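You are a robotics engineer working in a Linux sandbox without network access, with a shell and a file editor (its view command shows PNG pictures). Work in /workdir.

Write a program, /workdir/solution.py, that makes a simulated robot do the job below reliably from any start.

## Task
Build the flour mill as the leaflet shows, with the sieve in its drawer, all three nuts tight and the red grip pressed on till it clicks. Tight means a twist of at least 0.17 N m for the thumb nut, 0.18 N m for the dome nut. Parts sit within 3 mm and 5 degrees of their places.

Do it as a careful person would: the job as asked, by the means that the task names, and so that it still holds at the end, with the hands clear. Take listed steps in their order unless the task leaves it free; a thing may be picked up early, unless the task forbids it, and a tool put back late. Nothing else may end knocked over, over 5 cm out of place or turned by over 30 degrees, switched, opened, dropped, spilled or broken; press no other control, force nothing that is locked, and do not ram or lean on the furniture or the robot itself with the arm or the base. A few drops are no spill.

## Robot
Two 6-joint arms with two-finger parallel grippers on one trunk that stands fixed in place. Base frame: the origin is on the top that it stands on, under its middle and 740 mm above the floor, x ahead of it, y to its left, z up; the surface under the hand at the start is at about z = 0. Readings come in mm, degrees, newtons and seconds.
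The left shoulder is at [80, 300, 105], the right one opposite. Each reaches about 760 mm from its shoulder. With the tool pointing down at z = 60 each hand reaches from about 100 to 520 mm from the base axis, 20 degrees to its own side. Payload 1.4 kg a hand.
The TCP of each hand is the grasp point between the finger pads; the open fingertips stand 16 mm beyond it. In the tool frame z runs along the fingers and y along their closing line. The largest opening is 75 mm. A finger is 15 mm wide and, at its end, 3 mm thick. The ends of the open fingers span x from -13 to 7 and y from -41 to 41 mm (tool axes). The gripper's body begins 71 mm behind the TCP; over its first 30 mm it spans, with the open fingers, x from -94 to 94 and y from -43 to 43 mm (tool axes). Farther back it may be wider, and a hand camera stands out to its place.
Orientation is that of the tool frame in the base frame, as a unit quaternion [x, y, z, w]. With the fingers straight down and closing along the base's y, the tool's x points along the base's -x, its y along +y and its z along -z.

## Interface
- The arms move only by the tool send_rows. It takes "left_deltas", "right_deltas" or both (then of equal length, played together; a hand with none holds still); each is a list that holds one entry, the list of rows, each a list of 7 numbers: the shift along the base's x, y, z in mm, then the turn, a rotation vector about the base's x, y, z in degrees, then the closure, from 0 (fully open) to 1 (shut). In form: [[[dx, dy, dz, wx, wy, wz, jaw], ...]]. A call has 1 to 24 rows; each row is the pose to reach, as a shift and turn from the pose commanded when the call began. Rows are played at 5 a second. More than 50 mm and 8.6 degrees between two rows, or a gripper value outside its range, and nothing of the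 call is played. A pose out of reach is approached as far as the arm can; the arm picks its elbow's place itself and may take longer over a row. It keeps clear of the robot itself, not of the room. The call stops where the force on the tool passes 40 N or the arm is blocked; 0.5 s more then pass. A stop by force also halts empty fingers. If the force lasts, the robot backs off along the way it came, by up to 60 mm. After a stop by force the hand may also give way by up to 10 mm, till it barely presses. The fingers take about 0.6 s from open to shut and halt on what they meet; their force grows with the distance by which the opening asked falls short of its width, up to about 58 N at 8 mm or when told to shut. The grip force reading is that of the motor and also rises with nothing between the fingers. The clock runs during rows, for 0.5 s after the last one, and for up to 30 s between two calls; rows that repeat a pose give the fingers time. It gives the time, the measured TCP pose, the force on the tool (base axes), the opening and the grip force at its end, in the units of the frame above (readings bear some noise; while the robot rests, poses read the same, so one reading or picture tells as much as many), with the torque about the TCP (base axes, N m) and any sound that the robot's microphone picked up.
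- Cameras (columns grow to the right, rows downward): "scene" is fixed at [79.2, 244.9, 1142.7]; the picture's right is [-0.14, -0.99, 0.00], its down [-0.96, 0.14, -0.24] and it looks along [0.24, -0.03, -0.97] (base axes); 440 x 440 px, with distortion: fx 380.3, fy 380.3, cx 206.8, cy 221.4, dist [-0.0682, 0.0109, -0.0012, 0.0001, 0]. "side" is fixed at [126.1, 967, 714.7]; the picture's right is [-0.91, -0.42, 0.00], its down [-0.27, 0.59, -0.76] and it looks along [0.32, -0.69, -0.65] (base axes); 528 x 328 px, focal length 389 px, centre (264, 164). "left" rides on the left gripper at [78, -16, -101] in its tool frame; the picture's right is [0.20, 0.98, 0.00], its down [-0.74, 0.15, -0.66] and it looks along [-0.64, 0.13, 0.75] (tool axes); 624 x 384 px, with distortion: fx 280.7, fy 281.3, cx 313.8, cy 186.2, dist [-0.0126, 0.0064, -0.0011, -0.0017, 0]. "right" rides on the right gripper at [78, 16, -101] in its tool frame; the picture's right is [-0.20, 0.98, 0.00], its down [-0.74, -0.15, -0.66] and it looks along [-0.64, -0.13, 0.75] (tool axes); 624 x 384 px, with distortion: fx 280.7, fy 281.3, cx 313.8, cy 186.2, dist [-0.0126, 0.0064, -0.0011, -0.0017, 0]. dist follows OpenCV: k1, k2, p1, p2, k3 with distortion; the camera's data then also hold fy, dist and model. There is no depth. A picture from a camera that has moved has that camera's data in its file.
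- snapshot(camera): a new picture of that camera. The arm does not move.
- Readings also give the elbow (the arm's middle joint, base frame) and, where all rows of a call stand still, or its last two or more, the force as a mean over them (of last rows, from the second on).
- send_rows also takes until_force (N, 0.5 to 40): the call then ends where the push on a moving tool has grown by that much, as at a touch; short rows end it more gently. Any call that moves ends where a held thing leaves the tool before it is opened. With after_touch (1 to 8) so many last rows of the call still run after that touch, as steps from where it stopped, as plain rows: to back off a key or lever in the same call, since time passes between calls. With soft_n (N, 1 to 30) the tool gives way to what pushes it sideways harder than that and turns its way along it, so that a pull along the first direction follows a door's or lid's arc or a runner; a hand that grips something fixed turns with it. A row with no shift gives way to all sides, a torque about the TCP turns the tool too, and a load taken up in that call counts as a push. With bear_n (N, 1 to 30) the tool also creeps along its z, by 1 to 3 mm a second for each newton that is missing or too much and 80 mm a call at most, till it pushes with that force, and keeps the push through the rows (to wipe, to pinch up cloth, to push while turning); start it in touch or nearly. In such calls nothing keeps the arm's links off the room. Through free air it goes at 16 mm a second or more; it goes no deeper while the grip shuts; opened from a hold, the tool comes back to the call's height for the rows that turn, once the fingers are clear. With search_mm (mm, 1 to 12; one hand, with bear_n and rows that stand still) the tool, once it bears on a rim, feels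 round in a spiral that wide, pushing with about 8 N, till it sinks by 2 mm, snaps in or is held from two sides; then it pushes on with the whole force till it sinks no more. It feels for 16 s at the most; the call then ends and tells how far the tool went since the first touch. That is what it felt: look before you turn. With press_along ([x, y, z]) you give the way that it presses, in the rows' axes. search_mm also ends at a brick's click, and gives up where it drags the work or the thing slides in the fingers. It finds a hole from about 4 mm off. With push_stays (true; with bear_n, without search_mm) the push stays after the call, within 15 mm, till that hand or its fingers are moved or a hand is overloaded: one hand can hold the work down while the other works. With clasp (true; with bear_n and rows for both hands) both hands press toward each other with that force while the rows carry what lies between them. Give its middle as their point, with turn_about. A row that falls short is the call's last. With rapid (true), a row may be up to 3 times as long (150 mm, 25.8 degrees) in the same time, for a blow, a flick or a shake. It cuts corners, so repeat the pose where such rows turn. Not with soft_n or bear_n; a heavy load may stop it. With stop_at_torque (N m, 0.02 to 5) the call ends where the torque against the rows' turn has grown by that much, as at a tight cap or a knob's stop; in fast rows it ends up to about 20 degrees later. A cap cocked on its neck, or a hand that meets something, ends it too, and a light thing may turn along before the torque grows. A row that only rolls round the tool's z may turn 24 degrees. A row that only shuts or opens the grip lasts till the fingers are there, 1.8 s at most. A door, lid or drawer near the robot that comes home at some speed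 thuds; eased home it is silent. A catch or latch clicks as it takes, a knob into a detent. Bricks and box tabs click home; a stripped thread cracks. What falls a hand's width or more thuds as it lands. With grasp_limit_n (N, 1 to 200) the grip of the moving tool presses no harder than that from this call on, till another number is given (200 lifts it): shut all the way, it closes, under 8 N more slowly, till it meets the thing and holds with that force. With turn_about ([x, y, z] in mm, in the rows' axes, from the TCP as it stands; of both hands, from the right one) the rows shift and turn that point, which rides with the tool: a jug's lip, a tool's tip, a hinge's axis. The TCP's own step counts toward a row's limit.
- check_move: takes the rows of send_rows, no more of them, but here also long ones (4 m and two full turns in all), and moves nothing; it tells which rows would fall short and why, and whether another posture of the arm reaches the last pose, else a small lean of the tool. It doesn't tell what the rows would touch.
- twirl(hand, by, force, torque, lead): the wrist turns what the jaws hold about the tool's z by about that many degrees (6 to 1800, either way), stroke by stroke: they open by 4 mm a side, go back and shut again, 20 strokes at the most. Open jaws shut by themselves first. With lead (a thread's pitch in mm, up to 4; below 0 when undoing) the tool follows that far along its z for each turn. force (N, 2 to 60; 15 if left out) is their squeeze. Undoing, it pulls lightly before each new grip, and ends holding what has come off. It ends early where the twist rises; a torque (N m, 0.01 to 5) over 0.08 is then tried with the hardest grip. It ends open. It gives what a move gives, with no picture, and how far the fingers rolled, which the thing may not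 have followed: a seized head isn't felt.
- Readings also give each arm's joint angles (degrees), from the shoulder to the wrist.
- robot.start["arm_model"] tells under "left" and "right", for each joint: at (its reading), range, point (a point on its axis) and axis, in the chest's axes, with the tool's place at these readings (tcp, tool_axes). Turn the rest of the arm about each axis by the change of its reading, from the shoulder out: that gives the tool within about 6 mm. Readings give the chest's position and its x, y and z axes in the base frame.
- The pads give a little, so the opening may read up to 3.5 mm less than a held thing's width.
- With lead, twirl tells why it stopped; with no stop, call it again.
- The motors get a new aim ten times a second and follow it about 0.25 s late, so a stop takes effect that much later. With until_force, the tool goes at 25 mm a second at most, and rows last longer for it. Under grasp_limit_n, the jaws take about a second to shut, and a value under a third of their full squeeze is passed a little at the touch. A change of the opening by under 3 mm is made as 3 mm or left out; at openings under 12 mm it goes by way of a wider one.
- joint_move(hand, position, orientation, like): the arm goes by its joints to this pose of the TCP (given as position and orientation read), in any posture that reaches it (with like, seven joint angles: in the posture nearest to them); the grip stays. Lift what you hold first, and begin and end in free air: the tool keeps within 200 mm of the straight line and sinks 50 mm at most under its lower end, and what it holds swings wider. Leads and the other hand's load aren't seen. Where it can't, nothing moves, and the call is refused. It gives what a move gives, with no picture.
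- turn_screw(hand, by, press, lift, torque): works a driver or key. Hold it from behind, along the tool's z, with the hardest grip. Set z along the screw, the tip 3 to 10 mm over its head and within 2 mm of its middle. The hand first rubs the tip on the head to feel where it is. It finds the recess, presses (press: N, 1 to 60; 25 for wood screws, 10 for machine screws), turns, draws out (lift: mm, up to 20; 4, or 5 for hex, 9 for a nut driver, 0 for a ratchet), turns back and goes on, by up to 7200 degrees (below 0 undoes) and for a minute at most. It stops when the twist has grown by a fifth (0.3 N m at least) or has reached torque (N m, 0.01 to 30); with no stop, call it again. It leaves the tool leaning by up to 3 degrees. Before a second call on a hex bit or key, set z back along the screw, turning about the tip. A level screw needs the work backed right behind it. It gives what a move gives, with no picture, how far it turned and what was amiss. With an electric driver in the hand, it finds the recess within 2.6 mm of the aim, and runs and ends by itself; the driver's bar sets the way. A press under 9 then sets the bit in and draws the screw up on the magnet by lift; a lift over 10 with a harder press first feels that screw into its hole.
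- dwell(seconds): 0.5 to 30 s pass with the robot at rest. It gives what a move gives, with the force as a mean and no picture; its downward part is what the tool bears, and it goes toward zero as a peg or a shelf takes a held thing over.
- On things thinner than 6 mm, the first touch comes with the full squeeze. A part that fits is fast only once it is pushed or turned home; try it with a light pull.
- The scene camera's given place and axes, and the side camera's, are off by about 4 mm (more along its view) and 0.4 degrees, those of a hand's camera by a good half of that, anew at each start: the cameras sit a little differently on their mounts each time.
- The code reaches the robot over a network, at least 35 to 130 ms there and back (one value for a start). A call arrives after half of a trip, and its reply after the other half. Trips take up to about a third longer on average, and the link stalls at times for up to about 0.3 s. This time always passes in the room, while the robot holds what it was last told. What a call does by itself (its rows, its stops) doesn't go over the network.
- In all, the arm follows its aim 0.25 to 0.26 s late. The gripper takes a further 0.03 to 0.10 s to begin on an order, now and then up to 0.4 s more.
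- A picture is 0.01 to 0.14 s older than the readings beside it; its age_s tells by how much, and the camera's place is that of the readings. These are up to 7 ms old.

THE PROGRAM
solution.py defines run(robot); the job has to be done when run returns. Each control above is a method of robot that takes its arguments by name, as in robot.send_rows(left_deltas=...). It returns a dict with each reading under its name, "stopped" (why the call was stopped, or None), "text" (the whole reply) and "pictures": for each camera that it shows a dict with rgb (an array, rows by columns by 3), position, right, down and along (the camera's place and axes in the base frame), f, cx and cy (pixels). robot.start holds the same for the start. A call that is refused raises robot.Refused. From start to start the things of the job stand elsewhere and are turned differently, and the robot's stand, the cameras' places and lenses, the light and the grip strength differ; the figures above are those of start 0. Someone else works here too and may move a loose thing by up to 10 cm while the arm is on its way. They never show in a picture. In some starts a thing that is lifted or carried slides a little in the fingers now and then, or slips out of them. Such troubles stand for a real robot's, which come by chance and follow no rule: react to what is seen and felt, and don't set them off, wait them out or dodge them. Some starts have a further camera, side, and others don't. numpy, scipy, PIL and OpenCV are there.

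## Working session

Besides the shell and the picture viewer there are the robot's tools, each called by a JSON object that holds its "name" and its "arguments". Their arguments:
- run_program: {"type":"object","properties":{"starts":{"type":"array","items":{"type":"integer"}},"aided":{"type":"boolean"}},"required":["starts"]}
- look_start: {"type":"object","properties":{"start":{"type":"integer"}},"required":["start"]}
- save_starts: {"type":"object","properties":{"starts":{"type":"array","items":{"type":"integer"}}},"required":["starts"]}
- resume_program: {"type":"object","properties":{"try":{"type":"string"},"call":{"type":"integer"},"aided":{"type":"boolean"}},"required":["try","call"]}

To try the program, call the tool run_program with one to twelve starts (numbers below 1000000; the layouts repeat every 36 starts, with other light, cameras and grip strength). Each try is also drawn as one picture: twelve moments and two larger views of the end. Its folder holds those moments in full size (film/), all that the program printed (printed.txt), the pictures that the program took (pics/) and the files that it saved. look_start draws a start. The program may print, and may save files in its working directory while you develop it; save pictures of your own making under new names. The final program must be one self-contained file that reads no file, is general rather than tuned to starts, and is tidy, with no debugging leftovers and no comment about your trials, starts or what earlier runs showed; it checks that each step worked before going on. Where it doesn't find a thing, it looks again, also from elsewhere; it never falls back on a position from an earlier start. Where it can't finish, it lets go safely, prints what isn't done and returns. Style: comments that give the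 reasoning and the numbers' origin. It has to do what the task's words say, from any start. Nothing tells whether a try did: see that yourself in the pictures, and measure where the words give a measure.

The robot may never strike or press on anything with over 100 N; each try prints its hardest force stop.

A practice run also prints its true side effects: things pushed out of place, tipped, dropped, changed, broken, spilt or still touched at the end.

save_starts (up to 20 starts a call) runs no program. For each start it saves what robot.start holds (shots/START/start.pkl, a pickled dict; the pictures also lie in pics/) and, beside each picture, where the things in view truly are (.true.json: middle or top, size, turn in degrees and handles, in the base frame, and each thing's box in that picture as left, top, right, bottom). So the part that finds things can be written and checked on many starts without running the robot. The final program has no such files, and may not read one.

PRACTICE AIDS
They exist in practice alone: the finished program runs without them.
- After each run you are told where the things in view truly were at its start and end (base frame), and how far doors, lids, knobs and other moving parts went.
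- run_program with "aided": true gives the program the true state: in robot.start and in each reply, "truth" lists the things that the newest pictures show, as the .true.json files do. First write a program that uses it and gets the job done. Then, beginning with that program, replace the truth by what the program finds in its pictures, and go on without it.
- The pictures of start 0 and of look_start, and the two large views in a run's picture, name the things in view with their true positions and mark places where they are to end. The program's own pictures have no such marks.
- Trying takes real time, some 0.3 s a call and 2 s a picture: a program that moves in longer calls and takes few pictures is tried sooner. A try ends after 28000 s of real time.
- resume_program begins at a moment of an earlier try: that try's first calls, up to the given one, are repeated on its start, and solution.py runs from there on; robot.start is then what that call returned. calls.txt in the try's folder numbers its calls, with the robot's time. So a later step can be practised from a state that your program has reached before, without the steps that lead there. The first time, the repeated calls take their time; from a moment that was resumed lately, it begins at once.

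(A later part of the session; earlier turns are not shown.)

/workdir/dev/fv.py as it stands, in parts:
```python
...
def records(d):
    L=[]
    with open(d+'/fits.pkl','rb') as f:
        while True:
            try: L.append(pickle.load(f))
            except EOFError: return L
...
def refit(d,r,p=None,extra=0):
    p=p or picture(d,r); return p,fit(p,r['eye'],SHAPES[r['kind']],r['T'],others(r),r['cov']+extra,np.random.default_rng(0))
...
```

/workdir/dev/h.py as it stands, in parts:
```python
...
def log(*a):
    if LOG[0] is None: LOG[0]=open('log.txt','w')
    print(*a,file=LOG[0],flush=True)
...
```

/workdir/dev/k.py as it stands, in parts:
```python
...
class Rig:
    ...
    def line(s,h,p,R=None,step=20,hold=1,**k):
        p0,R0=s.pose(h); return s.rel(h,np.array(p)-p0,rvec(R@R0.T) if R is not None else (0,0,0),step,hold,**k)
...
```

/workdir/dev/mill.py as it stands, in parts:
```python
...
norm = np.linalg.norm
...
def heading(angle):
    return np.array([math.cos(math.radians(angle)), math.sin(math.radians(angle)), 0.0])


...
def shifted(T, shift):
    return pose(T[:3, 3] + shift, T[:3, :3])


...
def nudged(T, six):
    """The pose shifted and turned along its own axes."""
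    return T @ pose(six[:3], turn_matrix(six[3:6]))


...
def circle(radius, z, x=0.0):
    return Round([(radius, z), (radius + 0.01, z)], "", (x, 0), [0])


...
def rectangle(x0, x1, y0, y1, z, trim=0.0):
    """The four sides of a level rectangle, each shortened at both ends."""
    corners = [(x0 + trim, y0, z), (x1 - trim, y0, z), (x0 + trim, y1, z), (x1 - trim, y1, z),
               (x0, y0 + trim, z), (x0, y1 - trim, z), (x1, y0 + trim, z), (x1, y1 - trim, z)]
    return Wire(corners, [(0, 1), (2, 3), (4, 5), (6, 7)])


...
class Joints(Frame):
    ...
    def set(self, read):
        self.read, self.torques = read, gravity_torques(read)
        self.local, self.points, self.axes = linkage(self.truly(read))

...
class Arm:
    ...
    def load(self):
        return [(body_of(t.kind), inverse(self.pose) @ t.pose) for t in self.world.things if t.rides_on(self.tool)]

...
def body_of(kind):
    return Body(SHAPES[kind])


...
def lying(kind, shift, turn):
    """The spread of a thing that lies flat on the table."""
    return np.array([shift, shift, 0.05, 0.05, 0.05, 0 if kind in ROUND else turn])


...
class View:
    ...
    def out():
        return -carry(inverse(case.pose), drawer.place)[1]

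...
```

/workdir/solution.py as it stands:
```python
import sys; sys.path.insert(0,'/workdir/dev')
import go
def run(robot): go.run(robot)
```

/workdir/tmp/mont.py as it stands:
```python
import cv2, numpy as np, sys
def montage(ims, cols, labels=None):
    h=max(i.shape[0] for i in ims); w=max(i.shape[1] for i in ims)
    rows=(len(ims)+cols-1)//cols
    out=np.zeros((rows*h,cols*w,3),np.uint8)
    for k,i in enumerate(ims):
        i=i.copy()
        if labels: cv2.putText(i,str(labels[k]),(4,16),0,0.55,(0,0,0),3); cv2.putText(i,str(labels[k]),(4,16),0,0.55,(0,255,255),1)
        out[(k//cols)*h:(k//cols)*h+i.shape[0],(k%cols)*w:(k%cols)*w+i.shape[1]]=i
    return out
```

```bash
cd /workdir; cat src/p62_find.py; cat dev/go.py dev/h.py dev/fv.py
```

```text
# ----------------------------------------------------------------------------
# Finding things. All pictures are laid over one chart of the table, where a
# thing's colour falls on the same place from every side. The best places on
# that chart are then judged by fitting the thing's edges to the pictures.
# ----------------------------------------------------------------------------

CELL = 3.0
CHART = np.stack(np.meshgrid(np.arange(-10, 700, CELL), np.arange(-880, 800, CELL), indexing="ij"), -1)

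# What a thing is sought by: colours and level edges, each at the height where it shows best.
# The rack is sought with its pillars and shaft in it.
SIGNS = {
    "leaflet": (("paper", 5), ("paper", 70), ("paper", 130), ("edge", 0)),
    "case": (("brown", 74), ("green", 80), ("edge", 74)),
    "drawer": (("wood", 30), ("brown", 40), ("edge", 46)),
    "sieve": (("mesh", 6), ("edge", 19)),
    "full rack": (("black", 55), ("edge", 21), ("edge", 77)),
    "bridge": (("green", 8), ("edge", 10)),
    "crank": (("black", 8), ("edge", 10)),
    "hopper": (("green", 35), ("edge", 46)),
    "ring": (("grey", 22), ("edge", 28)),
    "pillar": (("black", 50), ("edge", 72)),
    "cone": (("cream", 12), ("edge", 26)),
    "bush": (("white", 15), ("edge", 18)),
    "grip": (("red", 28), ("edge", 37)),
    "spacer": (("copper", 7), ("edge", 9)),
    "thumb nut": (("brass", 9), ("edge", 12)),
    "dome nut": (("mirror", 12), ("edge", 14)),
}
TWO_FOLD = ("case", "sieve", "bridge")  # from above, these look the same half a turn on
SIZES = (("leaflet", "case"), ("drawer", "sieve", "rack", "bridge", "crank", "hopper", "ring"),
         ("pillar", "cone", "bush", "grip", "spacer", "thumb nut"), ("dome nut",))
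LANDMARKS = ("leaflet", "case", "drawer", "sieve", "rack", "bridge", "hopper", "ring")


def link_solids(arm):
    """The upper arm and forearm as (solids, pose), for telling what they hide."""
    points = carry(arm.base.pose, arm.joints.points[1:4])
        axes = Rotation.align_vectors([b - a], [UP])[0].as_matrix()
        yield [tube(LINK_RADIUS + 6, 0, -30, norm(b - a) + 30, "robot")], pose(a, axes)


class View:
    """A picture that is kept, with the arms as they stood for it."""

    def __init__(self, world, arm=None):
        self.world, self.picture = world, world.snapshot(arm)
        self.eye = arm.eye if arm else world.overhead
        self.reads = [(a, a.read) for a in world.arms.values()]
        self.settle()

    @contextlib.contextmanager
    def recalled(self):
        now = [(arm, arm.read) for arm, _ in self.reads]
        for arm, read in self.reads:
            arm.note(read)
        yield
        self.settle()
        for arm, read in now:
            arm.note(read)

    def settle(self):
        """Keep the camera's pose and the robot's shape as they are now believed to have been."""
        self.at, self.robot = self.eye.pose, [(STAND, np.eye(4))]
        for arm, _ in self.reads:
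            self.robot += [(hand_solids(round(arm.width, 1)), arm.pose), *link_solids(arm)]
            if arm.eye is not self.eye:
                self.robot.append((PALM.solids, arm.pose))
        self.depth = None

    def hiders(self):
        return self.robot + [(t.solids, t.pose) for t in self.world.things if t.known]

    def weights(self, points):
        """The points' pixels, and how finely each is seen: 0 where it is hidden or out of view."""
        picture = self.picture
        if self.depth is None:
            grid = np.stack(np.meshgrid(*(np.arange(1.5, n, 4) for n in picture.size)), -1)
            depth = cast(self.hiders(), self.at[:3, 3], picture.rays(grid) @ self.at[:3, :3].T)[0]
            self.depth = cv2.erode(np.minimum(depth, 9999).reshape(grid.shape[:2]).astype(np.float32), np.ones((2, 2)))
        rays = (points - self.at[:3, 3]).astype(np.float32)
        local = rays @ self.at[:3, :3].astype(np.float32)
        pixels, far = picture.project(local).astype(np.float32), np.sqrt(np.einsum("...i,...i", rays, rays))
        seen = (local[..., 2] > 0.55 * far) & (far < cv2.remap(self.depth, pixels / 4 - 0.375, None, cv2.INTER_NEAREST))
        return pixels, seen * np.sqrt(np.abs(rays[..., 2]) / far) * float(picture.focal[0]) / far


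def chart(views, sign, height):
    """At each place at that height, the mean over the views of a colour's likeness or of the edges' grain."""
    points = np.dstack([CHART, np.full(CHART.shape[:2], height)])
    total, weights = 0.0, 0.08
    for view in views:
        pixels, weight = view.weights(points)
        if sign == "edge":
            shown = edge_grain(sample(view.picture.tone, pixels), 0.06)
            weight = cv2.erode(weight, np.ones((3, 3)))
        else:
            shown = sample(view.picture.likeness(sign, 0.7), pixels)[..., None]
        total, weights = total + weight[..., None] * shown, weights + weight[..., None]
    return (total / weights).astype(np.float32)


@functools.lru_cache(maxsize=None)
def template(kind, sign, height, yaw):
    """A small chart of a sign, round the thing's middle. Colours count against it just outside it."""
    body = body_of(kind)
    n, T = int(body.reach / CELL) + 6, spun(yaw) @ pose(-body.middle * (1, 1, 0))
    if sign == "edge":
        points, tangents = (np.vstack(e) for e in zip(*(s.edges(UP * 1e4, 1.0) for s in SHAPES[kind] if s.drawn)))
        level = (np.abs(points[:, 2] - height) < 2) & (np.abs(tangents[:, 2]) < 0.1)
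        x, y, _ = T[:3, :3] @ tangents[level].T
        grain = np.zeros((2 * n + 1, 2 * n + 1, 2), np.float32)
        np.add.at(grain, tuple((carry(T, points[level])[:, :2] / CELL + n).round().astype(int).T),
                  np.c_[x * x - y * y, -2 * x * y] / level.sum())
        return cv2.GaussianBlur(grain, (0, 0), 0.6)
    grid = np.stack(np.meshgrid(*[np.arange(-n, n + 1) * CELL] * 2, indexing="ij"), -1)
    rays = unit(np.c_[grid.reshape(-1, 2), np.full(grid.size // 2, -1e4)])
    depth, _, colour = (a.reshape(grid.shape[:2]) for a in cast([(SHAPES[kind], T)], UP * 1e4, rays))
    on = (colour == sign) & (np.abs(1e4 - depth - height) < 30)
    off = cv2.dilate(on.astype(np.uint8), cv2.getStructuringElement(cv2.MORPH_ELLIPSE, (9, 9))) > 0
    off &= ~binary_fill_holes(colour == sign)
    return (on / on.sum() - off / off.sum()).astype(np.float32)[..., None]


def likely_places(views, kind, count):
    """The best matches of a thing's signs on the chart, as (match, pose)."""
    body, period = body_of(kind), 180 if kind in TWO_FOLD else 360
    yaws = np.array([0] if kind in ROUND else [-6, 0, 6] if kind == "leaflet" else range(0, period, 9))
    match = np.zeros((len(yaws), *CHART.shape[:2]), np.float32)
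    for sign, height in SIGNS[kind]:
        plan = cv2.split(chart(views, sign, height))
        share = 0.5 / sum((other == "edge") == (sign == "edge") for other, _ in SIGNS[kind])
        for k, yaw in enumerate(yaws):
            for layer, pattern in zip(plan, cv2.split(template(kind, sign, height, yaw))):
                match[k] += share * cv2.filter2D(layer, -1, pattern, borderType=cv2.BORDER_CONSTANT)
    for _ in range(count):
        k, i, j = np.unravel_index(match.argmax(), match.shape)
        yield float(match[k, i, j]), upright(*CHART[i, j], 0, yaws[k]) @ pose(-body.middle * (1, 1, 0))
        alike = np.abs(wrap(yaws - yaws[k], period)) < 50
        match[alike[:, None, None] & (norm(CHART - CHART[i, j], axis=2) < 0.8 * body.reach + 6)] = -1


def ranked_views(views, kind, T):
    body = body_of(kind)
    points = carry(T, body.points[None, ::len(body.points) // 30 + 1])
    weights = {view: view.weights(points)[1].mean() for view in views}
    return sorted((view for view in views if weights[view] > 0.05), key=weights.get, reverse=True)


def judge(world, views, kind, T):
    """Fit a thing near T to the views that show it best: the evidence for it, and the fitted pose."""
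    spread = np.array([30, 30, 1.5, 0.5, 0.5, 4] if kind == "leaflet" else [7, 7, 1.5, 0.5, 0.5, 7 * (kind not in ROUND)])
    chance = 0.3 if kind == "dome nut" else 0.4  # what a fit scores on things that it isn't meant for
    evidence = 0.0
    for view in ranked_views(views, kind, T)[:4]:
        found = fit(view.picture, view.at, SHAPES[kind], T, view.hiders(), np.diag(spread ** 2), world.random)
        if found:
            evidence += (found.score - chance) * min(1.0, found.count / 40)
        if found and found.good:
            T = nudged(T, found.nudge)
            T, spread = upright(*T[:2, 3], 0, yaw_of(T)), np.minimum(spread, [4, 4, 2, 1, 1, 2.5])
        if evidence < -0.12:
            break
    return evidence, T


def opening_shows(views, T):
    """Above zero if the case's black floor shows where it would at T, and its back wall likewise.
    Edges hardly tell this pose from the one half a turn on."""
    total = 0.0
    for view, side in itertools.product(views, (-1, 1)):
        if side * carry(inverse(T), view.at[:3, 3])[1] > 80:
            points = carry(T, [[(x, 64 * side, z) for x in range(-45, 46, 6)] for z in range(14, 58, 4)])
            pixels, weights = view.weights(points)
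            rays = unit(points - view.at[:3, 3]).reshape(-1, 3)
            colours = [cast([(SHAPES["case"], T @ spun(turn))], view.at[:3, 3], rays)[2] for turn in (0, 180)]
            for name in ("black", "brown"):
                likeness = sample(view.picture.likeness(name, 0), pixels) * weights
                total += likeness.ravel() @ ((colours[0] == name) * 1.0 - (colours[1] == name))
    return total


def offers_for(world, views, kind, wanted):
    """(score, pose) for the likeliest places of a kind of thing."""
    offers, least = [], 0.1
    for match, T in likely_places(views, kind, wanted + (4 if kind in ROUND else 7)):
        if match < least:
            break
        evidence, T = judge(world, views, kind, T)
        if kind == "case" and opening_shows(views, T) < 0:
            T = T @ spun(180)
        world.note("offer", kind, round(match, 2), round(evidence, 2), T[:2, 3], round(yaw_of(T)))
        offers.append((evidence + 2 * match, T))
        if sum(score > 1.5 for score, _ in offers) >= wanted:
            least = max(least, 0.7 * match)
    return offers


def locate(world, views, things):
    """Seek these things on the table, the large ones first. Those that are found become known."""
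    for thing in things:
        show(world, thing, False)
    for size in SIZES:
        for view in views:
            view.depth = None
        wanted = collections.Counter(thing.kind for thing in things if thing.kind in size)
        offers = [(score, kind, T) for kind in wanted
                  for score, T in offers_for(world, views, "full rack" if kind == "rack" else kind, wanted[kind])]
        offers.sort(key=lambda offer: 0.7 * sum(t.misses(offer[2][:3, 3]) for t in world.all(offer[1])) - offer[0])
        for score, kind, T in offers:
            thing = next((t for t in things if t.kind == kind and not t.known), None)
            body = body_of(kind)
            overlaps = any(body.gap(T, body_of(t.kind), t.pose, 0.0) < -4 or t.kind == kind
                           and norm(t.place - T[:3, 3]) < body.reach for t in world.things if t.known)
            if thing and not overlaps and score > 0.8:
                world.note("took", kind, round(score, 2))
                thing.put(None, T, lying(kind, 8, 6))
                show(world, thing, True)


def show(world, thing, known):
    """Whatever rides on a thing is lost and found with it."""
    for other in world.things:
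        if other is thing or other.rides_on(thing):
            other.known = known


def learn_from(world, views, things):
    """Measure the things in all views, those that show largest first: they are the hardest to mistake.
    Tells for each in how many more views it was seen than missed."""
    def size(view, thing):
        body = body_of(thing.kind)
        points = carry(thing.pose, body.points[::len(body.points) // 30 + 1])
        local = carry(inverse(view.at), points)
        share = ((local[:, 2] > 0) & view.picture.inside(view.picture.project(local))).mean()
        return share * min(body.reach, 110) * view.picture.focal[0] / norm(local, axis=1).mean()

    def shown(view):
        return sorted(((size(view, t), n, t) for n, t in enumerate(things) if t.known), reverse=True)

    votes = collections.Counter()
    for view in sorted(views, key=lambda v: (v.eye is not world.overhead, -sum(s for s, _, _ in shown(v)))):
        with view.recalled():
            world.note("\nview", views.index(view))
            for pixels, _, thing in shown(view):
                if pixels > 6:
                    votes[thing] += {True: 1, False: -1, None: 0}[world.measure(view.picture, view.eye, thing)]
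    for view in views:
        with view.recalled():
            pass
    return votes


def find_clutter(world, views):
    """Coloured things that are not of the kit, as upright drums of a cup's height."""
    def vivid(picture):
        return np.clip(norm((picture.tone - picture.table)[..., 1:], axis=2) / 0.25 - 1, 0, 1)

    points = np.dstack([CHART, np.full(CHART.shape[:2], 6.0)])
    total, weights = 0.0, 0.04
    for view in views:
        view.depth = None
        pixels, weight = view.weights(points)
        total, weights = total + weight * sample(vivid(view.picture), pixels), weights + weight
    taken = cv2.morphologyEx((total / weights > 0.6).astype(np.uint8), cv2.MORPH_CLOSE, np.ones((3, 3)))
    room = cv2.distanceTransform(binary_fill_holes(taken).astype(np.uint8), cv2.DIST_L2, 5) * CELL
    world.clutter = []
    while room.max() > 10:
        i, j = np.unravel_index(room.argmax(), room.shape)
        T = upright(*CHART[i, j])
        gap = min((body_of(t.kind).distance(carry(inverse(t.pose), T[None, :3, 3]), 999)
                   for t in world.things if t.known and t.kind != "leaflet"), default=0)
        if 8 < gap < 200:  # farther from the kit the hands do not go down
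            world.clutter.append((Body([tube(room[i, j] + 2, 0, 0, 46, "clutter")], 10.0), T))
        room[norm(CHART - CHART[i, j], axis=2) < room[i, j] + 5] = 0
"""dev runner: the real steps, with logs and checkpoints"""
from h import *
import h
def truths(w,kinds=None):
    L=[(tpose(t),t) for t in getattr(w.robot,'truth',[]) or []]
    case=[T for (k,T),t in L if k=='case']
    if case: w.true_case=case[0]
    C=getattr(w,'true_case',None); out=[]
    for (k,T),t in L:
        if k in SHAPES and (kinds is None or k in kinds):
            if C is not None and k!='case' and norm((T-C)[:2,3])<100: D=inverse(C)@T; out.append(f"{k} rel({D[0,3]:.0f},{D[1,3]:.0f},{t['foot_top_z'][0]:.0f}) y{yaw_of(D):.0f} t{t.get('tilt')}")
            elif kinds: out.append(f"{k} at {t['centre']} y{t['yaw']} t{t.get('tilt')}")
    return '; '.join(out)
_insist=insist
def run(robot,ck=None,stop=None):
    watchdog(3000)
    if ck:
        N[0],(w,i)=pickle.load(open(ck,'rb')); w.robot=Tap(robot)
        for t in w.things: t.solids=SHAPES[t.kind]
        for s,a in w.arms.items(): a.note(read_pose(robot.start,s))
    else: w=World(Tap(robot)); i=0
    todo=list(steps(w))
    def note(self,*a):
        if a[0] in('offer','\nview'): return
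        log('  *',*a)
        if a[0]=='TROUBLE': log('    in',' '.join(f'{f.name}' for f in traceback.extract_tb(a[1].__traceback__)[1:]),'| truth:',truths(w,[getattr(a[1],'thing',w.things[0]).kind]))
    World.note=note
    try:
        for i in range(i,len(todo)):
            name,step=todo[i]; log(f'=== {i} {name}'); c0=time.process_time()
            insist(w,step)
            kind=[k for k in SHAPES if name.endswith(k)]
            log(f"--- done {name} t={w.robot.last['time']:.0f} cpu {time.process_time()-c0:.0f} | {truths(w,kind+['case'])}")
            checkpoint((w,i+1),w,f'{i+1:02d}')
            if stop is not None and i>=stop: break
        else: log('BUILT')
    except Trouble as e: log('GAVE UP',e,'in',' '.join(f.name for f in traceback.extract_tb(e.__traceback__)[1:]))
    except Exception: log('CRASH',traceback.format_exc())
    else:
        for a in w.arms.values():
            with contextlib.suppress(Trouble): a.park()
    w.robot.snapshot(camera='scene'); log('END',truths(w),f"t={w.robot.last['time']:.0f} cpu {time.process_time():.0f} real {time.time()-T0:.0f}")
"""dev harness: logging, overlays, truth, checkpoints"""
import sys,os,time,pickle,json,traceback,glob
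sys.path.insert(0,'/workdir/dev')
import mill; from mill import *
from k import watchdog
np.set_printoptions(precision=1,suppress=True,linewidth=170)
KIND={'mill case':'case','flour drawer':'drawer','flour sieve':'sieve','mill shaft':'shaft','grinding cone':'cone','grinding ring':'ring','mill hopper':'hopper','bridge bar':'bridge','bearing bush':'bush','copper spacer':'spacer','crank grip':'grip'}
LOG=[None]; N=[0]; T0=time.time()
def log(*a):
    if LOG[0] is None: LOG[0]=open('log.txt','w')
    print(*a,file=LOG[0],flush=True)
def tpose(t):
    k=KIND.get(t['name'],t['name']); T=upright(t['centre'][0],t['centre'][1],t['foot_top_z'][0],t['yaw'])
    if k=='drawer': T=T@pose((0,20,0))
    if k=='crank': T=T@pose((-42,0,0))
    return k,T
def from_truth(w,things,grip=None,sig=2.0):
    seen={}
    for t in things:
        k,T=tpose(t)
        if k not in SHAPES: continue
        th=w.all(k)[seen.get(k,0)]; seen[k]=seen.get(k,0)+1; th.put(None,T,lying(k,sig,2)); th.known=True
    s=w.the('shaft').place; ps=sorted((p.place for p in w.all('pillar')),key=lambda p:norm(p-s))
    r=w.the('rack'); r.put(None,upright(ps[0][0],ps[0][1],0,bearing(s-ps[1])-90),lying('rack',sig,2)); r.known=True
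    if grip: g=w.the('grip'); g.put(None,upright(*grip),lying('grip',4,0)); g.known=True
def overlay(w,pic,eye,res,z=2):
    im=cv2.resize(pic.rgb[:,:,::-1],None,fx=z,fy=z,interpolation=cv2.INTER_CUBIC)
    for t,ok in res.items():
        if ok is None: continue
        s=Sight(pic,eye,t.solids,t.pose,w.hiders(t))
        for u in s.pixels(s.points): cv2.circle(im,tuple(np.round((u+.5)*z-.5).astype(int)),0 if ok else 1,(255,255,0) if ok else (255,0,255),-1)
    return im[::-1,::-1].copy()
class Tap:
    """wraps robot: numbers and logs calls"""
    def __init__(s,robot): s.robot=robot; s.start=robot.start; s.Refused=robot.Refused; s.last=robot.start
    def __getattr__(s,name):
        def f(**k):
            N[0]+=1; t0=time.time()
            try: r=getattr(s.robot,name)(**k)
            except s.Refused as e: log(N[0],name,'REFUSED',e); raise
            if 'truth' in r: s.truth=r['truth']
            if name=='snapshot':
                c=k['camera']; os.makedirs('raw',exist_ok=True); pickle.dump({a:b for a,b in r['pictures'][c].items() if a!='rgb'},open(f'raw/{N[0]:04d}_{c}.pkl','wb')); cv2.imwrite(f'raw/{N[0]:04d}_{c}.png',r['pictures'][c]['rgb'][:,:,::-1],[cv2.IMWRITE_PNG_COMPRESSION,1])
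            if name=='send_rows':
                h=[x for x in k if x.endswith('_deltas')][0]; rows=k[h][0]; h=h[:-7]
                odd=[l for l in r['text'].split('\n') if not l.startswith(('left_','right_','time','chest','left joints','right joints','truth'))]
                log(N[0],f"t={r['time']:.1f} r{time.time()-t0:.1f}",h[0],len(rows),'d',np.array(rows[-1][:6]),'j%.2f'%rows[-1][6],{a:b for a,b in k.items() if not a.endswith('_deltas')} or '','got',np.array(r[h+'_position'])-s.last[h+'_position'],turn_vector(read_pose(r,h)[:3,:3]@read_pose(s.last,h)[:3,:3].T),'z',r[h+'_position'][2],'w',r[h+'_gripper_width'],r[h+'_grasp_force'],'F',np.array(r.get(h+'_mean force',r[h+'_wrist_force'])),'M',r[h+'_ft_torque'],odd or '',r['stopped'] or '')
            elif name!='snapshot': log(N[0],name,{a:b for a,b in k.items() if not a.endswith('_deltas')},[l for l in r['text'].split('\n') if not l.startswith(('left_','right_','time','chest','left joints','right joints','truth'))])
            if 'time' in r: s.last=r
            return r
        return f
FITS=[]
def log_fit(self,picture,eye,thing,found,wide):
    link=self.belief.link(thing,eye)
    with open('fits.pkl','ab') as f: pickle.dump(dict(n=N[0],lens=(picture.focal,picture.centre,picture.dist),table=picture.table,eye=eye.pose,kind=thing.kind,T=thing.pose,cov=link@self.belief.cov@link.T,nudge=found.nudge,edge=found.edge,fill=found.fill,good=found.good,wide=wide,others=[(t.kind,t.pose) for t in self.things if t.known and t is not thing],hands=[(a.width,a.pose) for a in self.arms.values()]),f)
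    FITS.append(f"{thing.kind}{' WIDE' if wide else ''}{'' if found.good else ' BAD'} n{found.count} e{found.edge:.2f} f{-1 if found.fill is None else found.fill:.2f} s{found.surprise:.0f} d{norm(found.nudge[:3]):.1f}")
World.log_fit=log_fit
_look=World.look; _snap=World.snapshot
def snap(self,arm=None): self.lastpic=_snap(self,arm); return self.lastpic
def look(self,arm,*wanted,**k):
    FITS.clear(); t=time.time(); res=_look(self,arm,*wanted,**k)
    log(N[0],'look',f'{time.time()-t:.1f}s',' | '.join(FITS))
    if SAVE[0]: os.makedirs('ov',exist_ok=True); cv2.imwrite(f'ov/{N[0]:04d}.jpg',overlay(self,self.lastpic,arm.eye.pose,self.seen),[1,88])
    return res
SAVE=[True]
World.look=look; World.snapshot=snap
def checkpoint(obj,w,name):
    r,p=w.robot,getattr(w,'lastpic',None); w.robot=None; w.lastpic=None
    pickle.dump((N[0],obj),open(f'ck_{name}.pkl','wb')); w.robot=r; log('== checkpoint',name,'call',N[0],f'real {time.time()-T0:.0f}s')
def restore(path,robot):
    watchdog(1500); N[0],w=pickle.load(open(path,'rb')); w.robot=Tap(robot)
    for t in w.things: t.solids=SHAPES[t.kind]
    return w.robot,w

def versus(w,*kinds):
    """estimate against truth for things in the newest pictures"""
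    for t in getattr(w.robot,'truth',[]):
        k,T=tpose(t)
        if k in kinds:
            th=min(w.all(k),key=lambda x:norm(x.place-T[:3,3])); log('   truth',k,t['centre'],t['foot_top_z'],'yaw',t['yaw'],'tilt',t.get('tilt'),'| est',th.place,'yaw %.1f lean %.1f'%(yaw_of(th.pose),lean_of(th.pose)))
World.note=lambda self,*a: log('  *',*a)

def refind(w,t):
    """dev: take the thing's place from the truth"""
    w.robot.snapshot(camera='scene'); L=[tpose(x) for x in w.robot.truth]; others=[o for o in w.all(t.kind) if o is not t]
    L=[T for k,T in L if k==t.kind and all(norm(o.place-T[:3,3])>10 for o in others)]
    t.put(None,L[0],lying(t.kind,2,2)); t.known=True; log('refound',t.kind,t.place)
def fetch(w,a,t,g):
    for i in range(2):
        c,spin=plan_pick(Space(a,[t]),t.kind,t.pose,g)
        try: return pick(a,t,g,spin)
        except Trouble as e: log('TROUBLE',e); a.move(lifted(a.pose,60)); refind(w,t)
    raise Trouble('fetch')
def sync(w,robot):
    for s,a in w.arms.items():
        a.note(read_pose(robot.start,s)); a.aim=a.read; a.width=a.opening=robot.start[s+'_gripper_width']
def tr(w,name,near=None):
    L=[t for t in w.robot.truth if t['name']==name]
    return min(L,key=lambda t:-t['centre'][2]) if L else None
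"""fv.py run n:kind ... -> refit offline, crop views with per-point scores in tmp/m.png"""
from h import *
sys.path.insert(0,'/workdir/tmp')
from mont import montage
def rundir(r): return sorted(glob.glob('/workdir/runs/*'))[-1] if r=='-' else sorted(glob.glob(f'/workdir/runs/{r}*'))[0]
def records(d):
    L=[]
    with open(d+'/fits.pkl','rb') as f:
        while True:
            try: L.append(pickle.load(f))
            except EOFError: return L
def picture(d,r):
    f=glob.glob(f"{d}/raw/{r['n']:04d}_*.png")[0]; F,c,dist=r['lens']
    p=Picture(dict(rgb=cv2.imread(f)[:,:,::-1],right=(1,0,0),down=(0,1,0),along=(0,0,1),position=(0,0,0),f=F[0],fy=F[1],cx=c[0],cy=c[1],dist=dist)); p.table=r['table']; p.flip='scene' not in f and 'side' not in f; return p
def others(r): return [(SHAPES[k],T) for k,T in r['others']]+[([s for s in hand_solids(round(w,1)) if s.reach],T) for w,T in r['hands']]
def refit(d,r,p=None,extra=0):
    p=p or picture(d,r); return p,fit(p,r['eye'],SHAPES[r['kind']],r['T'],others(r),r['cov']+extra,np.random.default_rng(0))
def view(p,r,F,size=500):
    s=Sight(p,r['eye'],SHAPES[r['kind']],nudged(r['T'],F.nudge),others(r)); u=s.pixels(s.points)
    off,clear=p.nearest_edges(u,s.normals,2.0); sc=clear*np.exp(-.5*(off/.8)**2)
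    c=(u.min(0)+u.max(0))/2; z=min(8,size/(np.ptp(u,axis=0).max()+16)); sg=-1 if p.flip else 1
    M=np.array([[sg*z,0,size/2-sg*z*c[0]],[0,sg*z,size/2-sg*z*c[1]]]); im=cv2.warpAffine(p.rgb[:,:,::-1].copy(),M,(size,size),flags=cv2.INTER_CUBIC)
    for q,k in zip(u@M[:,:2].T+M[:,2],sc): cv2.circle(im,tuple(np.round(q).astype(int)),1,(0,255,0) if k>.5 else (0,255,255) if k>.25 else (255,0,255),-1)
    return im
if __name__=='__main__':
    d=rundir(sys.argv[1]); L=records(d); ims=[];names=[]
    for a in sys.argv[2:]:
        n,k=a.split(':'); r=next(r for r in L if r['n']==int(n) and r['kind'].startswith(k)); p,F=refit(d,r)
        print(a,'e%.2f'%F.edge,F.fill,F.count,F.nudge,'sig',np.sqrt(np.diag(r['cov'])),F.good); ims.append(view(p,r,F)); names.append(a+' %.2f'%F.edge)
    cv2.imwrite('/workdir/tmp/m.png',montage(ims,min(3,len(ims)),names))
```

```bash
cd /workdir; cat dev/fake.py dev/build.py dev/ck.py dev/sum.sh dev/lg.sh dev/mo.py; ls runs | tail -20; df -h /workdir | tail -1
```

```text
"""offline kinematic dry run: a perfect robot, nothing is seen"""
import sys,pickle,time,traceback,glob
sys.path.insert(0,'/workdir/dev')
import mill; from mill import *
np.set_printoptions(precision=1,suppress=True,linewidth=170)
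START=pickle.load(open(sorted(glob.glob('/workdir/runs/041_start0/survey.pkl'))[0],'rb'))['start']
def frames():
    f=sys._getframe(); out={}
    while f: out.setdefault(f.f_code.co_name,f.f_locals); f=f.f_back
    return out
class Fake:
    class Refused(Exception): pass
    def __init__(s):
        s.start=START; s.T={h:read_pose(START,h) for h in('left','right')}; s.wd={'left':75.,'right':75.}; s.jaw={'left':0,'right':0}; s.t=0; s.n=0; s.hits={}; s.pics=0
    def send_rows(s,**k):
        h=[x for x in k if x.endswith('_deltas')][0]; rows=np.array(k[h][0]); h=h[:-7]; T0=s.T[h]; F=frames(); stopped=None; heard=None; s.n+=1
        assert 1<=len(rows)<=24
        prev=np.zeros(7); m=3 if k.get('rapid') else 1
        for r in rows:
            a=norm(turn_vector(turn_matrix(r[3:6])@turn_matrix(prev[3:6]).T))
            if norm(r[:3]-prev[:3])>50*m or a>8.6*m: raise s.Refused(f'row too long {norm(r[:3]-prev[:3]):.0f} {a:.1f} in '+' '.join(list(F)[2:7]))
            prev=r
        if 'stop_at_torque' in k and 'screw_down' in F and F['screw_down']['nut'].local[2,3]-F['screw_down']['seat'].z<0.1: stopped='torque'; rows=rows[:1]*[0,0,0,0,0,0,1]
        arm=s.w.arms[h]
        sp=Space(arm) if CHECK else None
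        for r in rows:
            s.T[h]=pose(T0[:3,3]+r[:3],turn_matrix(r[3:6])@T0[:3,:3]); q=solve_joints(inverse(arm.origin)@s.T[h])
            if joint_room(q)<0: print('   OUT OF REACH',list(F)[2:7],q)
            if CHECK and 'go' in F:
                g=sp.gap(q,arm.width,arm.load(),5)
                if g<1: s.hits[' '.join(list(F)[4:8])]=round(g,1)
        j=rows[-1,6]
        if j<1: s.wd[h]=75*(1-j)
        elif s.jaw[h]<1:
            s.wd[h]=F['shut_on']['grasp'].width-1 if 'shut_on' in F else 23.5 if 'twist' in F else 7.2 if 'tighten_dome_nut' in F else 0
        s.jaw[h]=j
        if 'fit_grip' in F and 'force' in F['fit_grip']: heard='snap'
        s.t+=0.2*len(rows)+0.6
        r=dict(stopped=stopped,heard=heard)
        for h in s.T: r.update({h+'_position':s.T[h][:3,3],h+'_orientation':Rotation.from_matrix(s.T[h][:3,:3]).as_quat(),h+'_gripper_width':s.wd[h],h+'_wrist_force':[0,0,0],h+'_ft_torque':[0,0,0]})
        return r
def look(w,arm,*wanted,extra=2):
    w.robot.pics+=1; w.seen={}
    for t in wanted:   # is it in view at all?
        s=Sight(w.cam[arm.side],arm.eye.pose,t.solids,t.pose,w.hiders(t)) if CHECK else None
        w.seen[t]=True
        if s and len(s.points)<20:
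            w.robot.hits['unseen %s in %s'%(t.kind,[n for n in list(frames())[2:] if n not in('look',)][0])]=len(s.points)
    F=frames()
    if 'let_go' in F and F['let_go']['seat'].kind=='crank': pass
    if 'tighten_dome_nut' in F: pass
    return True
World.look=look
def world_for(n):
    R=Fake(); w=World(R); R.w=w; w.cam={h:Picture(START['pictures'][h]) for h in('left','right')}
    for a in w.arms.values():
        R.T[a.side]=a.command(PARKED[a.side]); a.note(R.T[a.side]); a.aim=a.read
    try: d=pickle.load(open(f'/workdir/tmp/cal/found_{n}.pkl','rb')); things,clutter=d['things'],d['clutter']
    except FileNotFoundError:
        things,clutter=pickle.load(open('/workdir/tmp/lay36.pkl','rb'))[n]
        things=list(things)+[('leaflet',upright(528,y)) for y in(-210,215)]
    seen={}
    for k,T in things:
        if k in TALL or k not in SHAPES: continue
        th=w.all(k)[seen.get(k,0)]; seen[k]=seen.get(k,0)+1; th.put(None,T,lying(k,1,1)); show(w,th,True)
    if not w.the('rack').known:
        s=[T[:3,3] for k,T in things if k=='shaft'][0]; ps=sorted((T[:3,3] for k,T in things if k=='pillar'),key=lambda p:norm(p-s))
        r=w.the('rack'); r.put(None,upright(ps[0][0],ps[0][1],0,bearing(s-ps[1])-90),lying('rack',1,1)); show(w,r,True)
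    w.clutter=[(Body([tube(r,0,0,46,'clutter')],10.0),T) for r,T in clutter]
    kit=[carry(t.pose,body_of(t.kind).points)[:,:2] for t in w.things if t.kind!='leaflet' and t.known]; w.field=ConvexHull(np.vstack(kit)).equations
    for t in w.things:
        if not t.known and t.kind!='leaflet':
            sp=free_spots(w,t,()); t.put(None,sp[len(sp)//2][1],lying(t.kind,1,1)); t.known=True
    return w
CHECK='-c' in sys.argv
if __name__=='__main__':
    V='-v' in sys.argv
    for n in [int(a) for a in sys.argv[1:] if a[0]!='-']:
        notes=[]
        World.note=(lambda s,*a:print('   ',*a)) if V else (lambda s,*a:notes.append(a))
        w=world_for(n); t0=time.process_time(); slow=[]; res='OK'
        for name,step in list(steps(w))[1:]:
            t1=time.process_time()
            if V: print(name)
            try: step(w)
            except Trouble as e:
                res=f'FAIL {name}: {e} in '+' '.join(f.name for f in traceback.extract_tb(e.__traceback__)[1:]); break
            if time.process_time()-t1>8: slow.append(f'{name} {time.process_time()-t1:.0f}')
        print(n,res,f'cpu {time.process_time()-t0:.0f} sim {w.robot.t:.0f} calls {w.robot.n} pics {w.robot.pics}','relays',[a[1]+'/'+a[2][0] for a in notes if a[0]=='spot'],'sites',[f'{a[1]}:{a[2]}{a[3]}>{a[5]}{a[6]}' for a in notes if a[0]=='site'][:1],sum(a[0]=='site' for a in notes),'hard',[(a[1],float(a[2]),a[3][0]) for a in notes if a[0]=='way' and (a[2]>9 or a[3]=='right')],slow,w.robot.hits or '',flush=True)
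"""concatenate src/p*.py -> dev/mill.py (library for dev) ; with 'final' also -> solution.py"""
import glob,sys
s='\n\n'.join(open(f).read().rstrip()+'\n' for f in sorted(glob.glob('/workdir/src/p*.py')))
open('/workdir/dev/mill.py','w').write(s)
if 'final' in sys.argv: open('/workdir/solution.py','w').write(s)
"""load a checkpoint's world"""
import sys,pickle; sys.path.insert(0,'/workdir/dev')
import mill; from mill import *
np.set_printoptions(precision=1,suppress=True,linewidth=170)
World.note=lambda s,*a:print('   ',*a)
def load(run,n):
    _,(w,i)=pickle.load(open(f'/workdir/runs/{run}/ck_{n:02d}.pkl','rb'))
    for t in w.things: t.solids=SHAPES[t.kind]
    return w
def why(space,q,opening,load=()):
    """which body is nearest"""
    out=[]; bodies=space.bodies; names=[]
    w=space.arm.world
    for b,T in bodies:
        names.append(next((t.kind for t in w.things if t.known and body_of(t.kind) is b),b.solids[0].colour))
    q=space.arm.joints.truly(q); T=space.base@linkage(q)[0]; links=link_points(space.base,q)
    for nm,body,at in [('palm',PALM,T),('fingers',fingers_body(round(opening)),T)]:
        out+=[(round(body.gap(at,b,B,30)-4*(body is PALM),1),nm,n) for (b,B),n in zip(bodies,names)]
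        out.append((round(carry(at,body.points)[:,2].min(),1),nm,'table'))
    own=np.vstack([space.base[:3,3]-np.outer((0,35,70),UP),links[:9]]); hand=carry(T,PALM.points[::5])
    out+=[(round(cdist(hand,own).min()-LINK_RADIUS-10,1),'palm','own'),(round(cdist(hand,space.links).min()-LINK_RADIUS-10,1),'palm','otherarm'),(round(cdist(links,space.links).min()-2*LINK_RADIUS-10,1),'links','otherarm')]
    out+=[(round(b.distance(carry(inverse(B),links),30+LINK_RADIUS)-LINK_RADIUS,1),'links',n) for (b,B),n in zip(bodies,names)]
    return [(float(a),b,c) for a,b,c in sorted(out)[:3]]
#!/bin/bash
# summary of a run number (default: the last)
n=${1:-$(ls /workdir/runs | tail -1 | cut -c1-3)}
for d in /workdir/runs/${n}_*; do echo "## $(basename $d)"; grep -E "TROUBLE|^    in |GAVE UP|CRASH|Error|^BUILT|^END|found " $d/log.txt | sed -E 's/ +/ /g; s/\[ /[/g' | cut -c1-${2:-260}; grep '^===' $d/log.txt | tail -1; done; date
#!/bin/bash
# lg.sh run-prefix from-regex lines [width] : part of a log (short form)
d=$(ls -d /workdir/runs/$1 | tail -1); python3 /workdir/dev/short.py $d/log.txt | grep -m1 -E -A${3:-40} "$2" | cut -c1-${4:-200}
"""mo.py run cols scale n1 n2 ... -> tmp/m.png montage of overlays (ov/) ; prefix r for raw pics"""
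import sys,glob,cv2; sys.path.insert(0,'/workdir/tmp')
from mont import montage
d=sorted(glob.glob('/workdir/runs/*'))[-1] if sys.argv[1]=='-' else glob.glob(f'/workdir/runs/{sys.argv[1]}*')[0]
cols=int(sys.argv[2]); sc=float(sys.argv[3]); ims=[]; L=sys.argv[4:]
for n in L:
    if n[0]=='r':
        f=glob.glob(f'{d}/pics/{int(n[1:]):03d}_*.png')[0]; im=cv2.imread(f); im=cv2.resize(im,None,fx=2,fy=2,interpolation=cv2.INTER_CUBIC)
        if 'left' in f or 'right' in f: im=im[::-1,::-1]
    else: im=cv2.imread(f'{d}/ov/{int(n):04d}.jpg')
    ims.append(cv2.resize(im,None,fx=sc,fy=sc,interpolation=cv2.INTER_AREA))
cv2.imwrite('/workdir/tmp/m.png',montage(ims,cols,L))
042_start39
042_start40
042_start41
042_start42
042_start43
042_start44
042_start45
042_start46
042_start47
043_start0
043_start37
043_start38
043_start42
044_start0
044_start37
044_start38
044_start4
044_start42
044_start7
045_start32
/dev/vda        252G  3.4G   78G   5% /
```

```bash
cd /workdir; export PYTHONPATH=$PYTHONPATH:/workdir/tmp:/workdir/dev:/workdir/src OMP_NUM_THREADS=1
cat > dev/null.py <<'EOF'
"""real vs displaced fits"""
from fv import *
rng=np.random.default_rng(1); out=[]
for d in sorted(glob.glob('/workdir/runs/044_*'))[int(sys.argv[1])::2]:
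    L=records(d); first=[int(l.split()[4]) for l in open(d+'/log.txt') if l.startswith('== checkpoint 01')][0]
    L=[r for r in L if r['n']>first]
    idx=rng.permutation(len(L))[:170]; idx=sorted(set(idx)|{i for i,r in enumerate(L) if not r['good']})
    for i in idx:
        r=L[i]; p,F=refit(d,r)
        if F is None: continue
        b=body_of(r['kind']); rec=dict(d=d[-11:],n=r['n'],kind=r['kind'],real=(F.edge,F.fill,F.count,F.surprise,F.good),null=[])
        for k in range(2):
            r2=dict(r); a=rng.uniform(0,360); r2['T']=shifted(r['T'],heading(a)*rng.uniform(14,25+b.reach))
            _,G=refit(d,r2,p,np.diag(np.square(lying(r['kind'],6,5)))*k)
            if G: rec['null'].append((G.edge,G.fill,G.count,G.surprise,G.good,k,norm(nudged(r2['T'],G.nudge)[:3,3]-nudged(r['T'],F.nudge)[:3,3])))
        out.append(rec)
pickle.dump(out,open(f'/workdir/tmp/null{sys.argv[1]}.pkl','wb'))
EOF
python dev/build.py; time (timeout 500 python dev/null.py 0 & timeout 500 python dev/null.py 1; wait)
```

```text
real	1m39.322s
user	2m52.118s
sys	0m1.004s
```

```bash
cd /workdir; export PYTHONPATH=$PYTHONPATH:/workdir/tmp:/workdir/dev:/workdir/src OMP_NUM_THREADS=1
cat > tmp/nullplot.py <<'EOF'
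import pickle,numpy as np,cv2
L=pickle.load(open('/workdir/tmp/null0.pkl','rb'))+pickle.load(open('/workdir/tmp/null1.pkl','rb'))
kinds=sorted({r['kind'] for r in L}); print(len(L),kinds)
S=300; ims=[]
for k in kinds:
    im=np.full((S,S,3),255,np.uint8)
    P=lambda e,f:(int(e*S),int(S-((f if f is not None else -0.25)+0.3)/1.3*S))
    cv2.line(im,P(.42,.12),P(.42,1),(0,0,0)); cv2.line(im,P(.42,.12),P(.57,.12),(0,0,0)); cv2.line(im,P(.57,.12),P(.57,-.3),(0,0,0)); cv2.line(im,P(0,0),P(1,0),(200,200,200))
    for r in L:
        if r['kind']!=k: continue
        for g in r['null']:
            if g[6]>5 and g[2]>=20 and g[3]<36: cv2.circle(im,P(g[0],g[1]),2,(0,0,255),-1 if g[2]>60 else 1)
    for r in L:
        if r['kind']!=k: continue
        g=r['real']; cv2.circle(im,P(g[0],g[1]),2,(0,150,0) if g[3]<36 else (255,0,0),-1 if g[2]>60 else 1)
    cv2.putText(im,k,(5,15),0,.5,(0,0,0)); cv2.rectangle(im,(0,0),(S-1,S-1),(0,0,0)); ims.append(im)
while len(ims)%5: ims.append(ims[0]*0)
cv2.imwrite('/workdir/tmp/m.png',np.vstack([np.hstack(ims[i:i+5]) for i in range(0,len(ims),5)]))
EOF
python tmp/nullplot.py
```

```text
847 ['bridge', 'bush', 'case', 'cone', 'crank', 'dome nut', 'drawer', 'grip', 'hopper', 'leaflet', 'pillar', 'rack', 'ring', 'shaft', 'sieve', 'spacer', 'thumb nut']
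```

View /workdir/tmp/m.png

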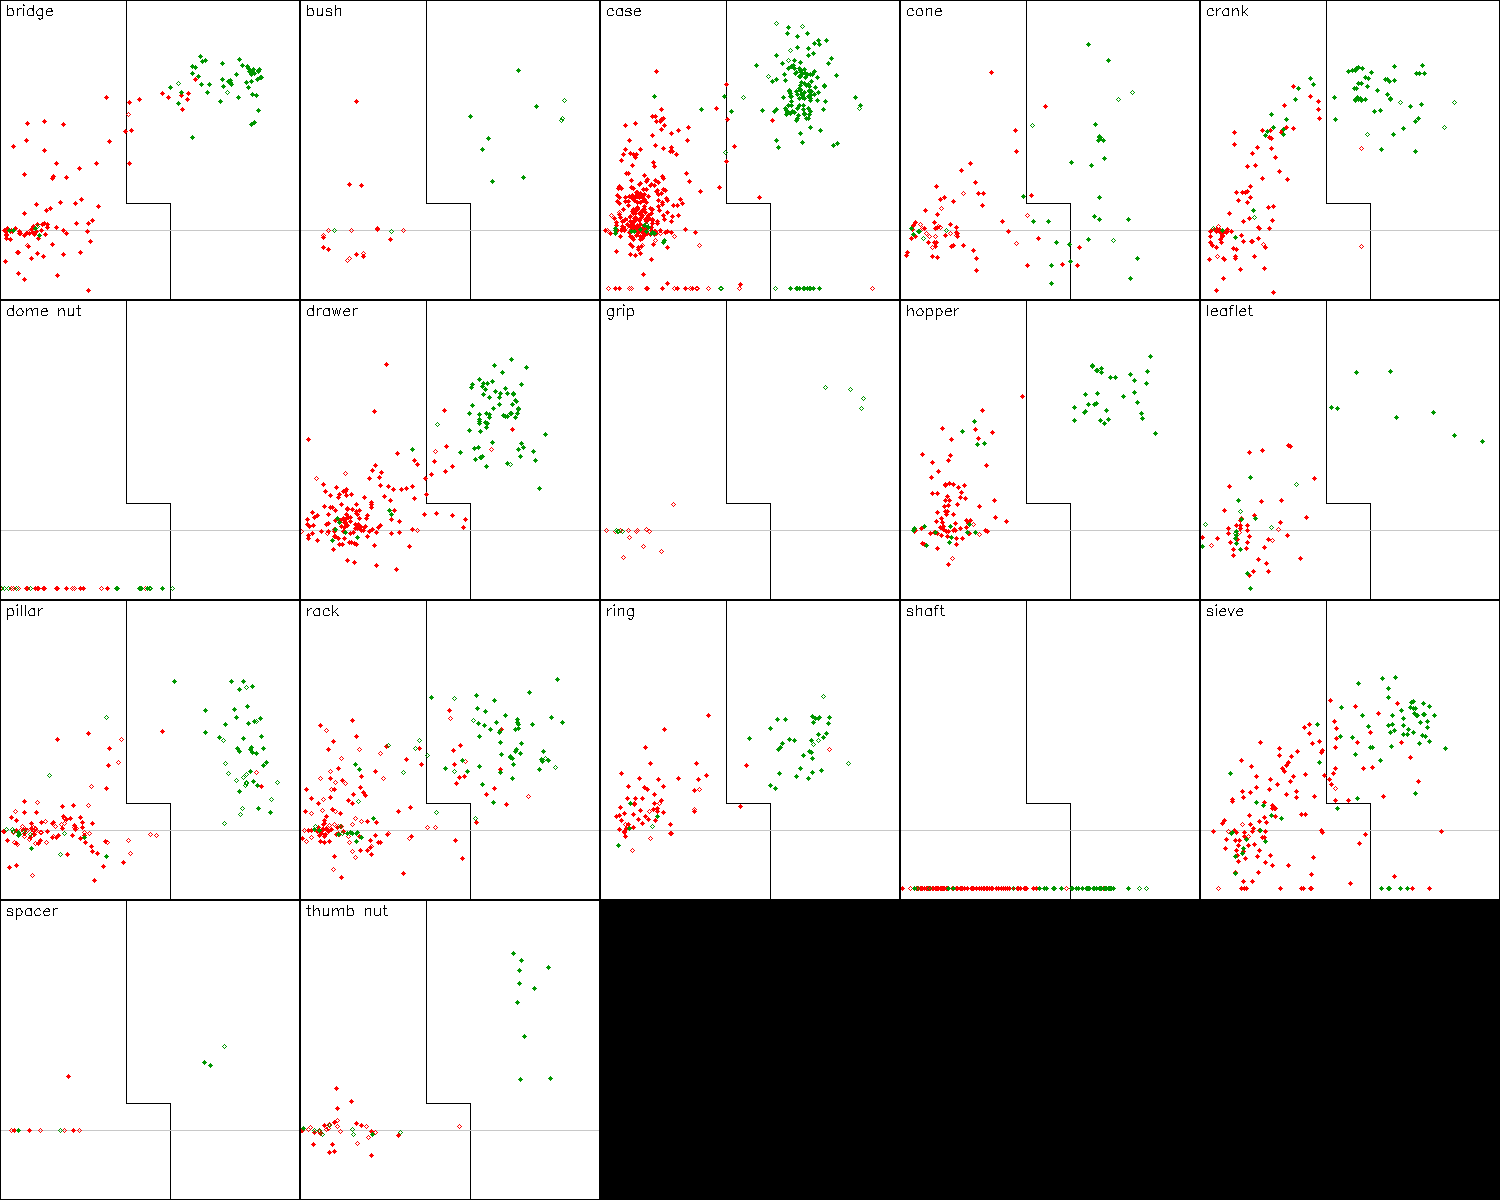

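```bash
cd /workdir; export PYTHONPATH=$PYTHONPATH:/workdir/tmp:/workdir/dev:/workdir/src OMP_NUM_THREADS=1
python - <<'EOF'
import pickle
L=pickle.load(open('/workdir/tmp/null0.pkl','rb'))+pickle.load(open('/workdir/tmp/null1.pkl','rb'))
for r in L:
    g=r['real']
    if r['kind'] in('cone','crank','hopper','dome nut') and .2<g[0]<.56: print(r['d'],r['n'],r['kind'],'e%.2f'%g[0],g[1] and round(float(g[1]),2),g[2],round(g[3]),[(round(x[0],2),round(x[6])) for x in r['null'] if x[0]>.38])
EOF
```

```text
/044_start0 24 crank e0.56 0.42 24 2 []
/044_start0 186 cone e0.50 0.04 167 1 []
/044_start0 188 cone e0.52 -0.05 176 1 []
/044_start0 247 cone e0.50 -0.15 78 1 []
/044_start0 272 hopper e0.23 0.03 270 14 []
/044_start0 295 crank e0.53 0.57 126 1 []
/044_start0 297 crank e0.52 0.57 126 1 [(np.float64(0.53), 2)]
/044_start0 379 crank e0.52 0.57 131 2 []
/044_start0 383 crank e0.53 0.58 139 0 [(np.float64(0.56), 0)]
/044_start0 551 hopper e0.26 0.37 102 0 []
/044_start0 554 hopper e0.28 0.38 102 1 []
/044_start0 556 hopper e0.25 0.47 101 1 []
/044_start0 558 hopper e0.21 0.43 100 0 []
/044_start0 636 crank e0.45 0.48 90 2 []
/044_start0 640 crank e0.38 0.63 432 10 []
/044_start0 647 crank e0.37 0.66 416 11 []
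/044_start0 694 dome nut e0.39 None 104 2 []
/044_start0 701 dome nut e0.49 None 96 2 []
/044_start0 708 crank e0.33 0.62 277 2 [(np.float64(0.51), 3)]
/044_start0 711 crank e0.32 0.57 243 3 []
/044_start0 718 crank e0.29 0.48 203 3 []
/044_start0 728 crank e0.45 0.58 312 6 []
/044_start0 734 crank e0.24 0.5 242 2 []
/044_start0 736 crank e0.28 0.42 305 0 []
/044_start0 740 crank e0.28 0.44 291 2 []
/044_start0 745 crank e0.22 0.41 289 2 []
/044_start0 749 crank e0.22 0.43 271 1 []
/044_start0 754 crank e0.25 0.45 270 2 []
/044_start0 754 dome nut e0.46 None 118 1 []
/044_start0 771 dome nut e0.47 None 120 2 []
044_start38 84 crank e0.56 0.63 120 1 []
044_start38 88 crank e0.54 0.64 124 2 []
044_start38 129 dome nut e0.50 None 26 0 [(np.float64(0.5), 0)]
044_start38 129 hopper e0.22 -0.01 92 1 []
044_start38 129 dome nut e0.39 None 44 0 []
044_start42 163 crank e0.52 0.7 135 5 []
044_start42 166 crank e0.54 0.7 121 2 []
044_start42 173 crank e0.53 0.71 124 2 [(np.float64(0.58), 1)]
044_start42 177 crank e0.55 0.66 125 1 []
044_start37 64 crank e0.51 0.7 121 11 []
/044_start4 134 crank e0.55 0.57 175 2 [(np.float64(0.61), 4)]
/044_start4 217 crank e0.54 0.57 162 1 [(np.float64(0.57), 2)]
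/044_start4 220 crank e0.52 0.62 165 1 [(np.float64(0.56), 2)]
/044_start4 226 crank e0.52 0.62 171 1 []
/044_start4 230 crank e0.53 0.64 168 1 []
/044_start4 315 cone e0.50 -0.23 80 6 []
/044_start4 340 hopper e0.25 -0.01 95 23 []
/044_start4 345 dome nut e0.54 None 61 2 [(np.float64(0.51), 4)]
/044_start4 366 crank e0.52 0.69 177 1 [(np.float64(0.46), 2)]
/044_start4 374 crank e0.49 0.69 180 1 [(np.float64(0.52), 1)]
/044_start7 36 cone e0.44 0.46 47 0 []
/044_start7 36 dome nut e0.47 None 23 0 [(np.float64(0.6), 4)]
/044_start7 103 crank e0.54 0.57 142 8 [(np.float64(0.4), 22)]
/044_start7 252 cone e0.41 0.15 153 4 [(np.float64(0.43), 1)]
/044_start7 254 cone e0.45 0.04 158 3 []
/044_start7 263 dome nut e0.50 None 23 0 []
```

```bash
cd /workdir; export PYTHONPATH=$PYTHONPATH:/workdir/tmp:/workdir/dev:/workdir/src OMP_NUM_THREADS=1
python dev/fv.py 044_start0 186:cone 247:cone 640:crank 708:crank 736:crank 554:hopper
```

```text
186:cone e0.50 0.03840584307909012 167 [ 0.2 -0.7  0.1 -0.   0.   0. ] sig [0.5 0.5 0.3 0.1 0.1 0.2] False
247:cone e0.50 -0.15175811201334 78 [-0.  -0.2 -0.1  0.2  0.3  0. ] sig [0.6 0.2 0.3 0.3 0.5 0.1] False
640:crank e0.38 0.6322400122880936 432 [-0.3 -0.4  1.2 -0.2  0.1 -0.3] sig [0.5 0.7 0.6 0.2 0.2 0.2] False
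708:crank e0.33 0.6175868809223175 277 [ 0.9 -0.3 -0.1  0.4  0.2 -0. ] sig [1.2 0.4 0.5 0.5 0.3 0.2] False
736:crank e0.28 0.41788583993911743 305 [-0.1  0.   0.   0.   0.2 -0. ] sig [0.5 0.9 0.6 0.4 0.3 0.2] False
554:hopper e0.28 0.376508891582489 102 [-0.3  0.1  0.   0.   0.1 -0. ] sig [0.2 0.5 0.3 0.1 0.1 0.1] False
```

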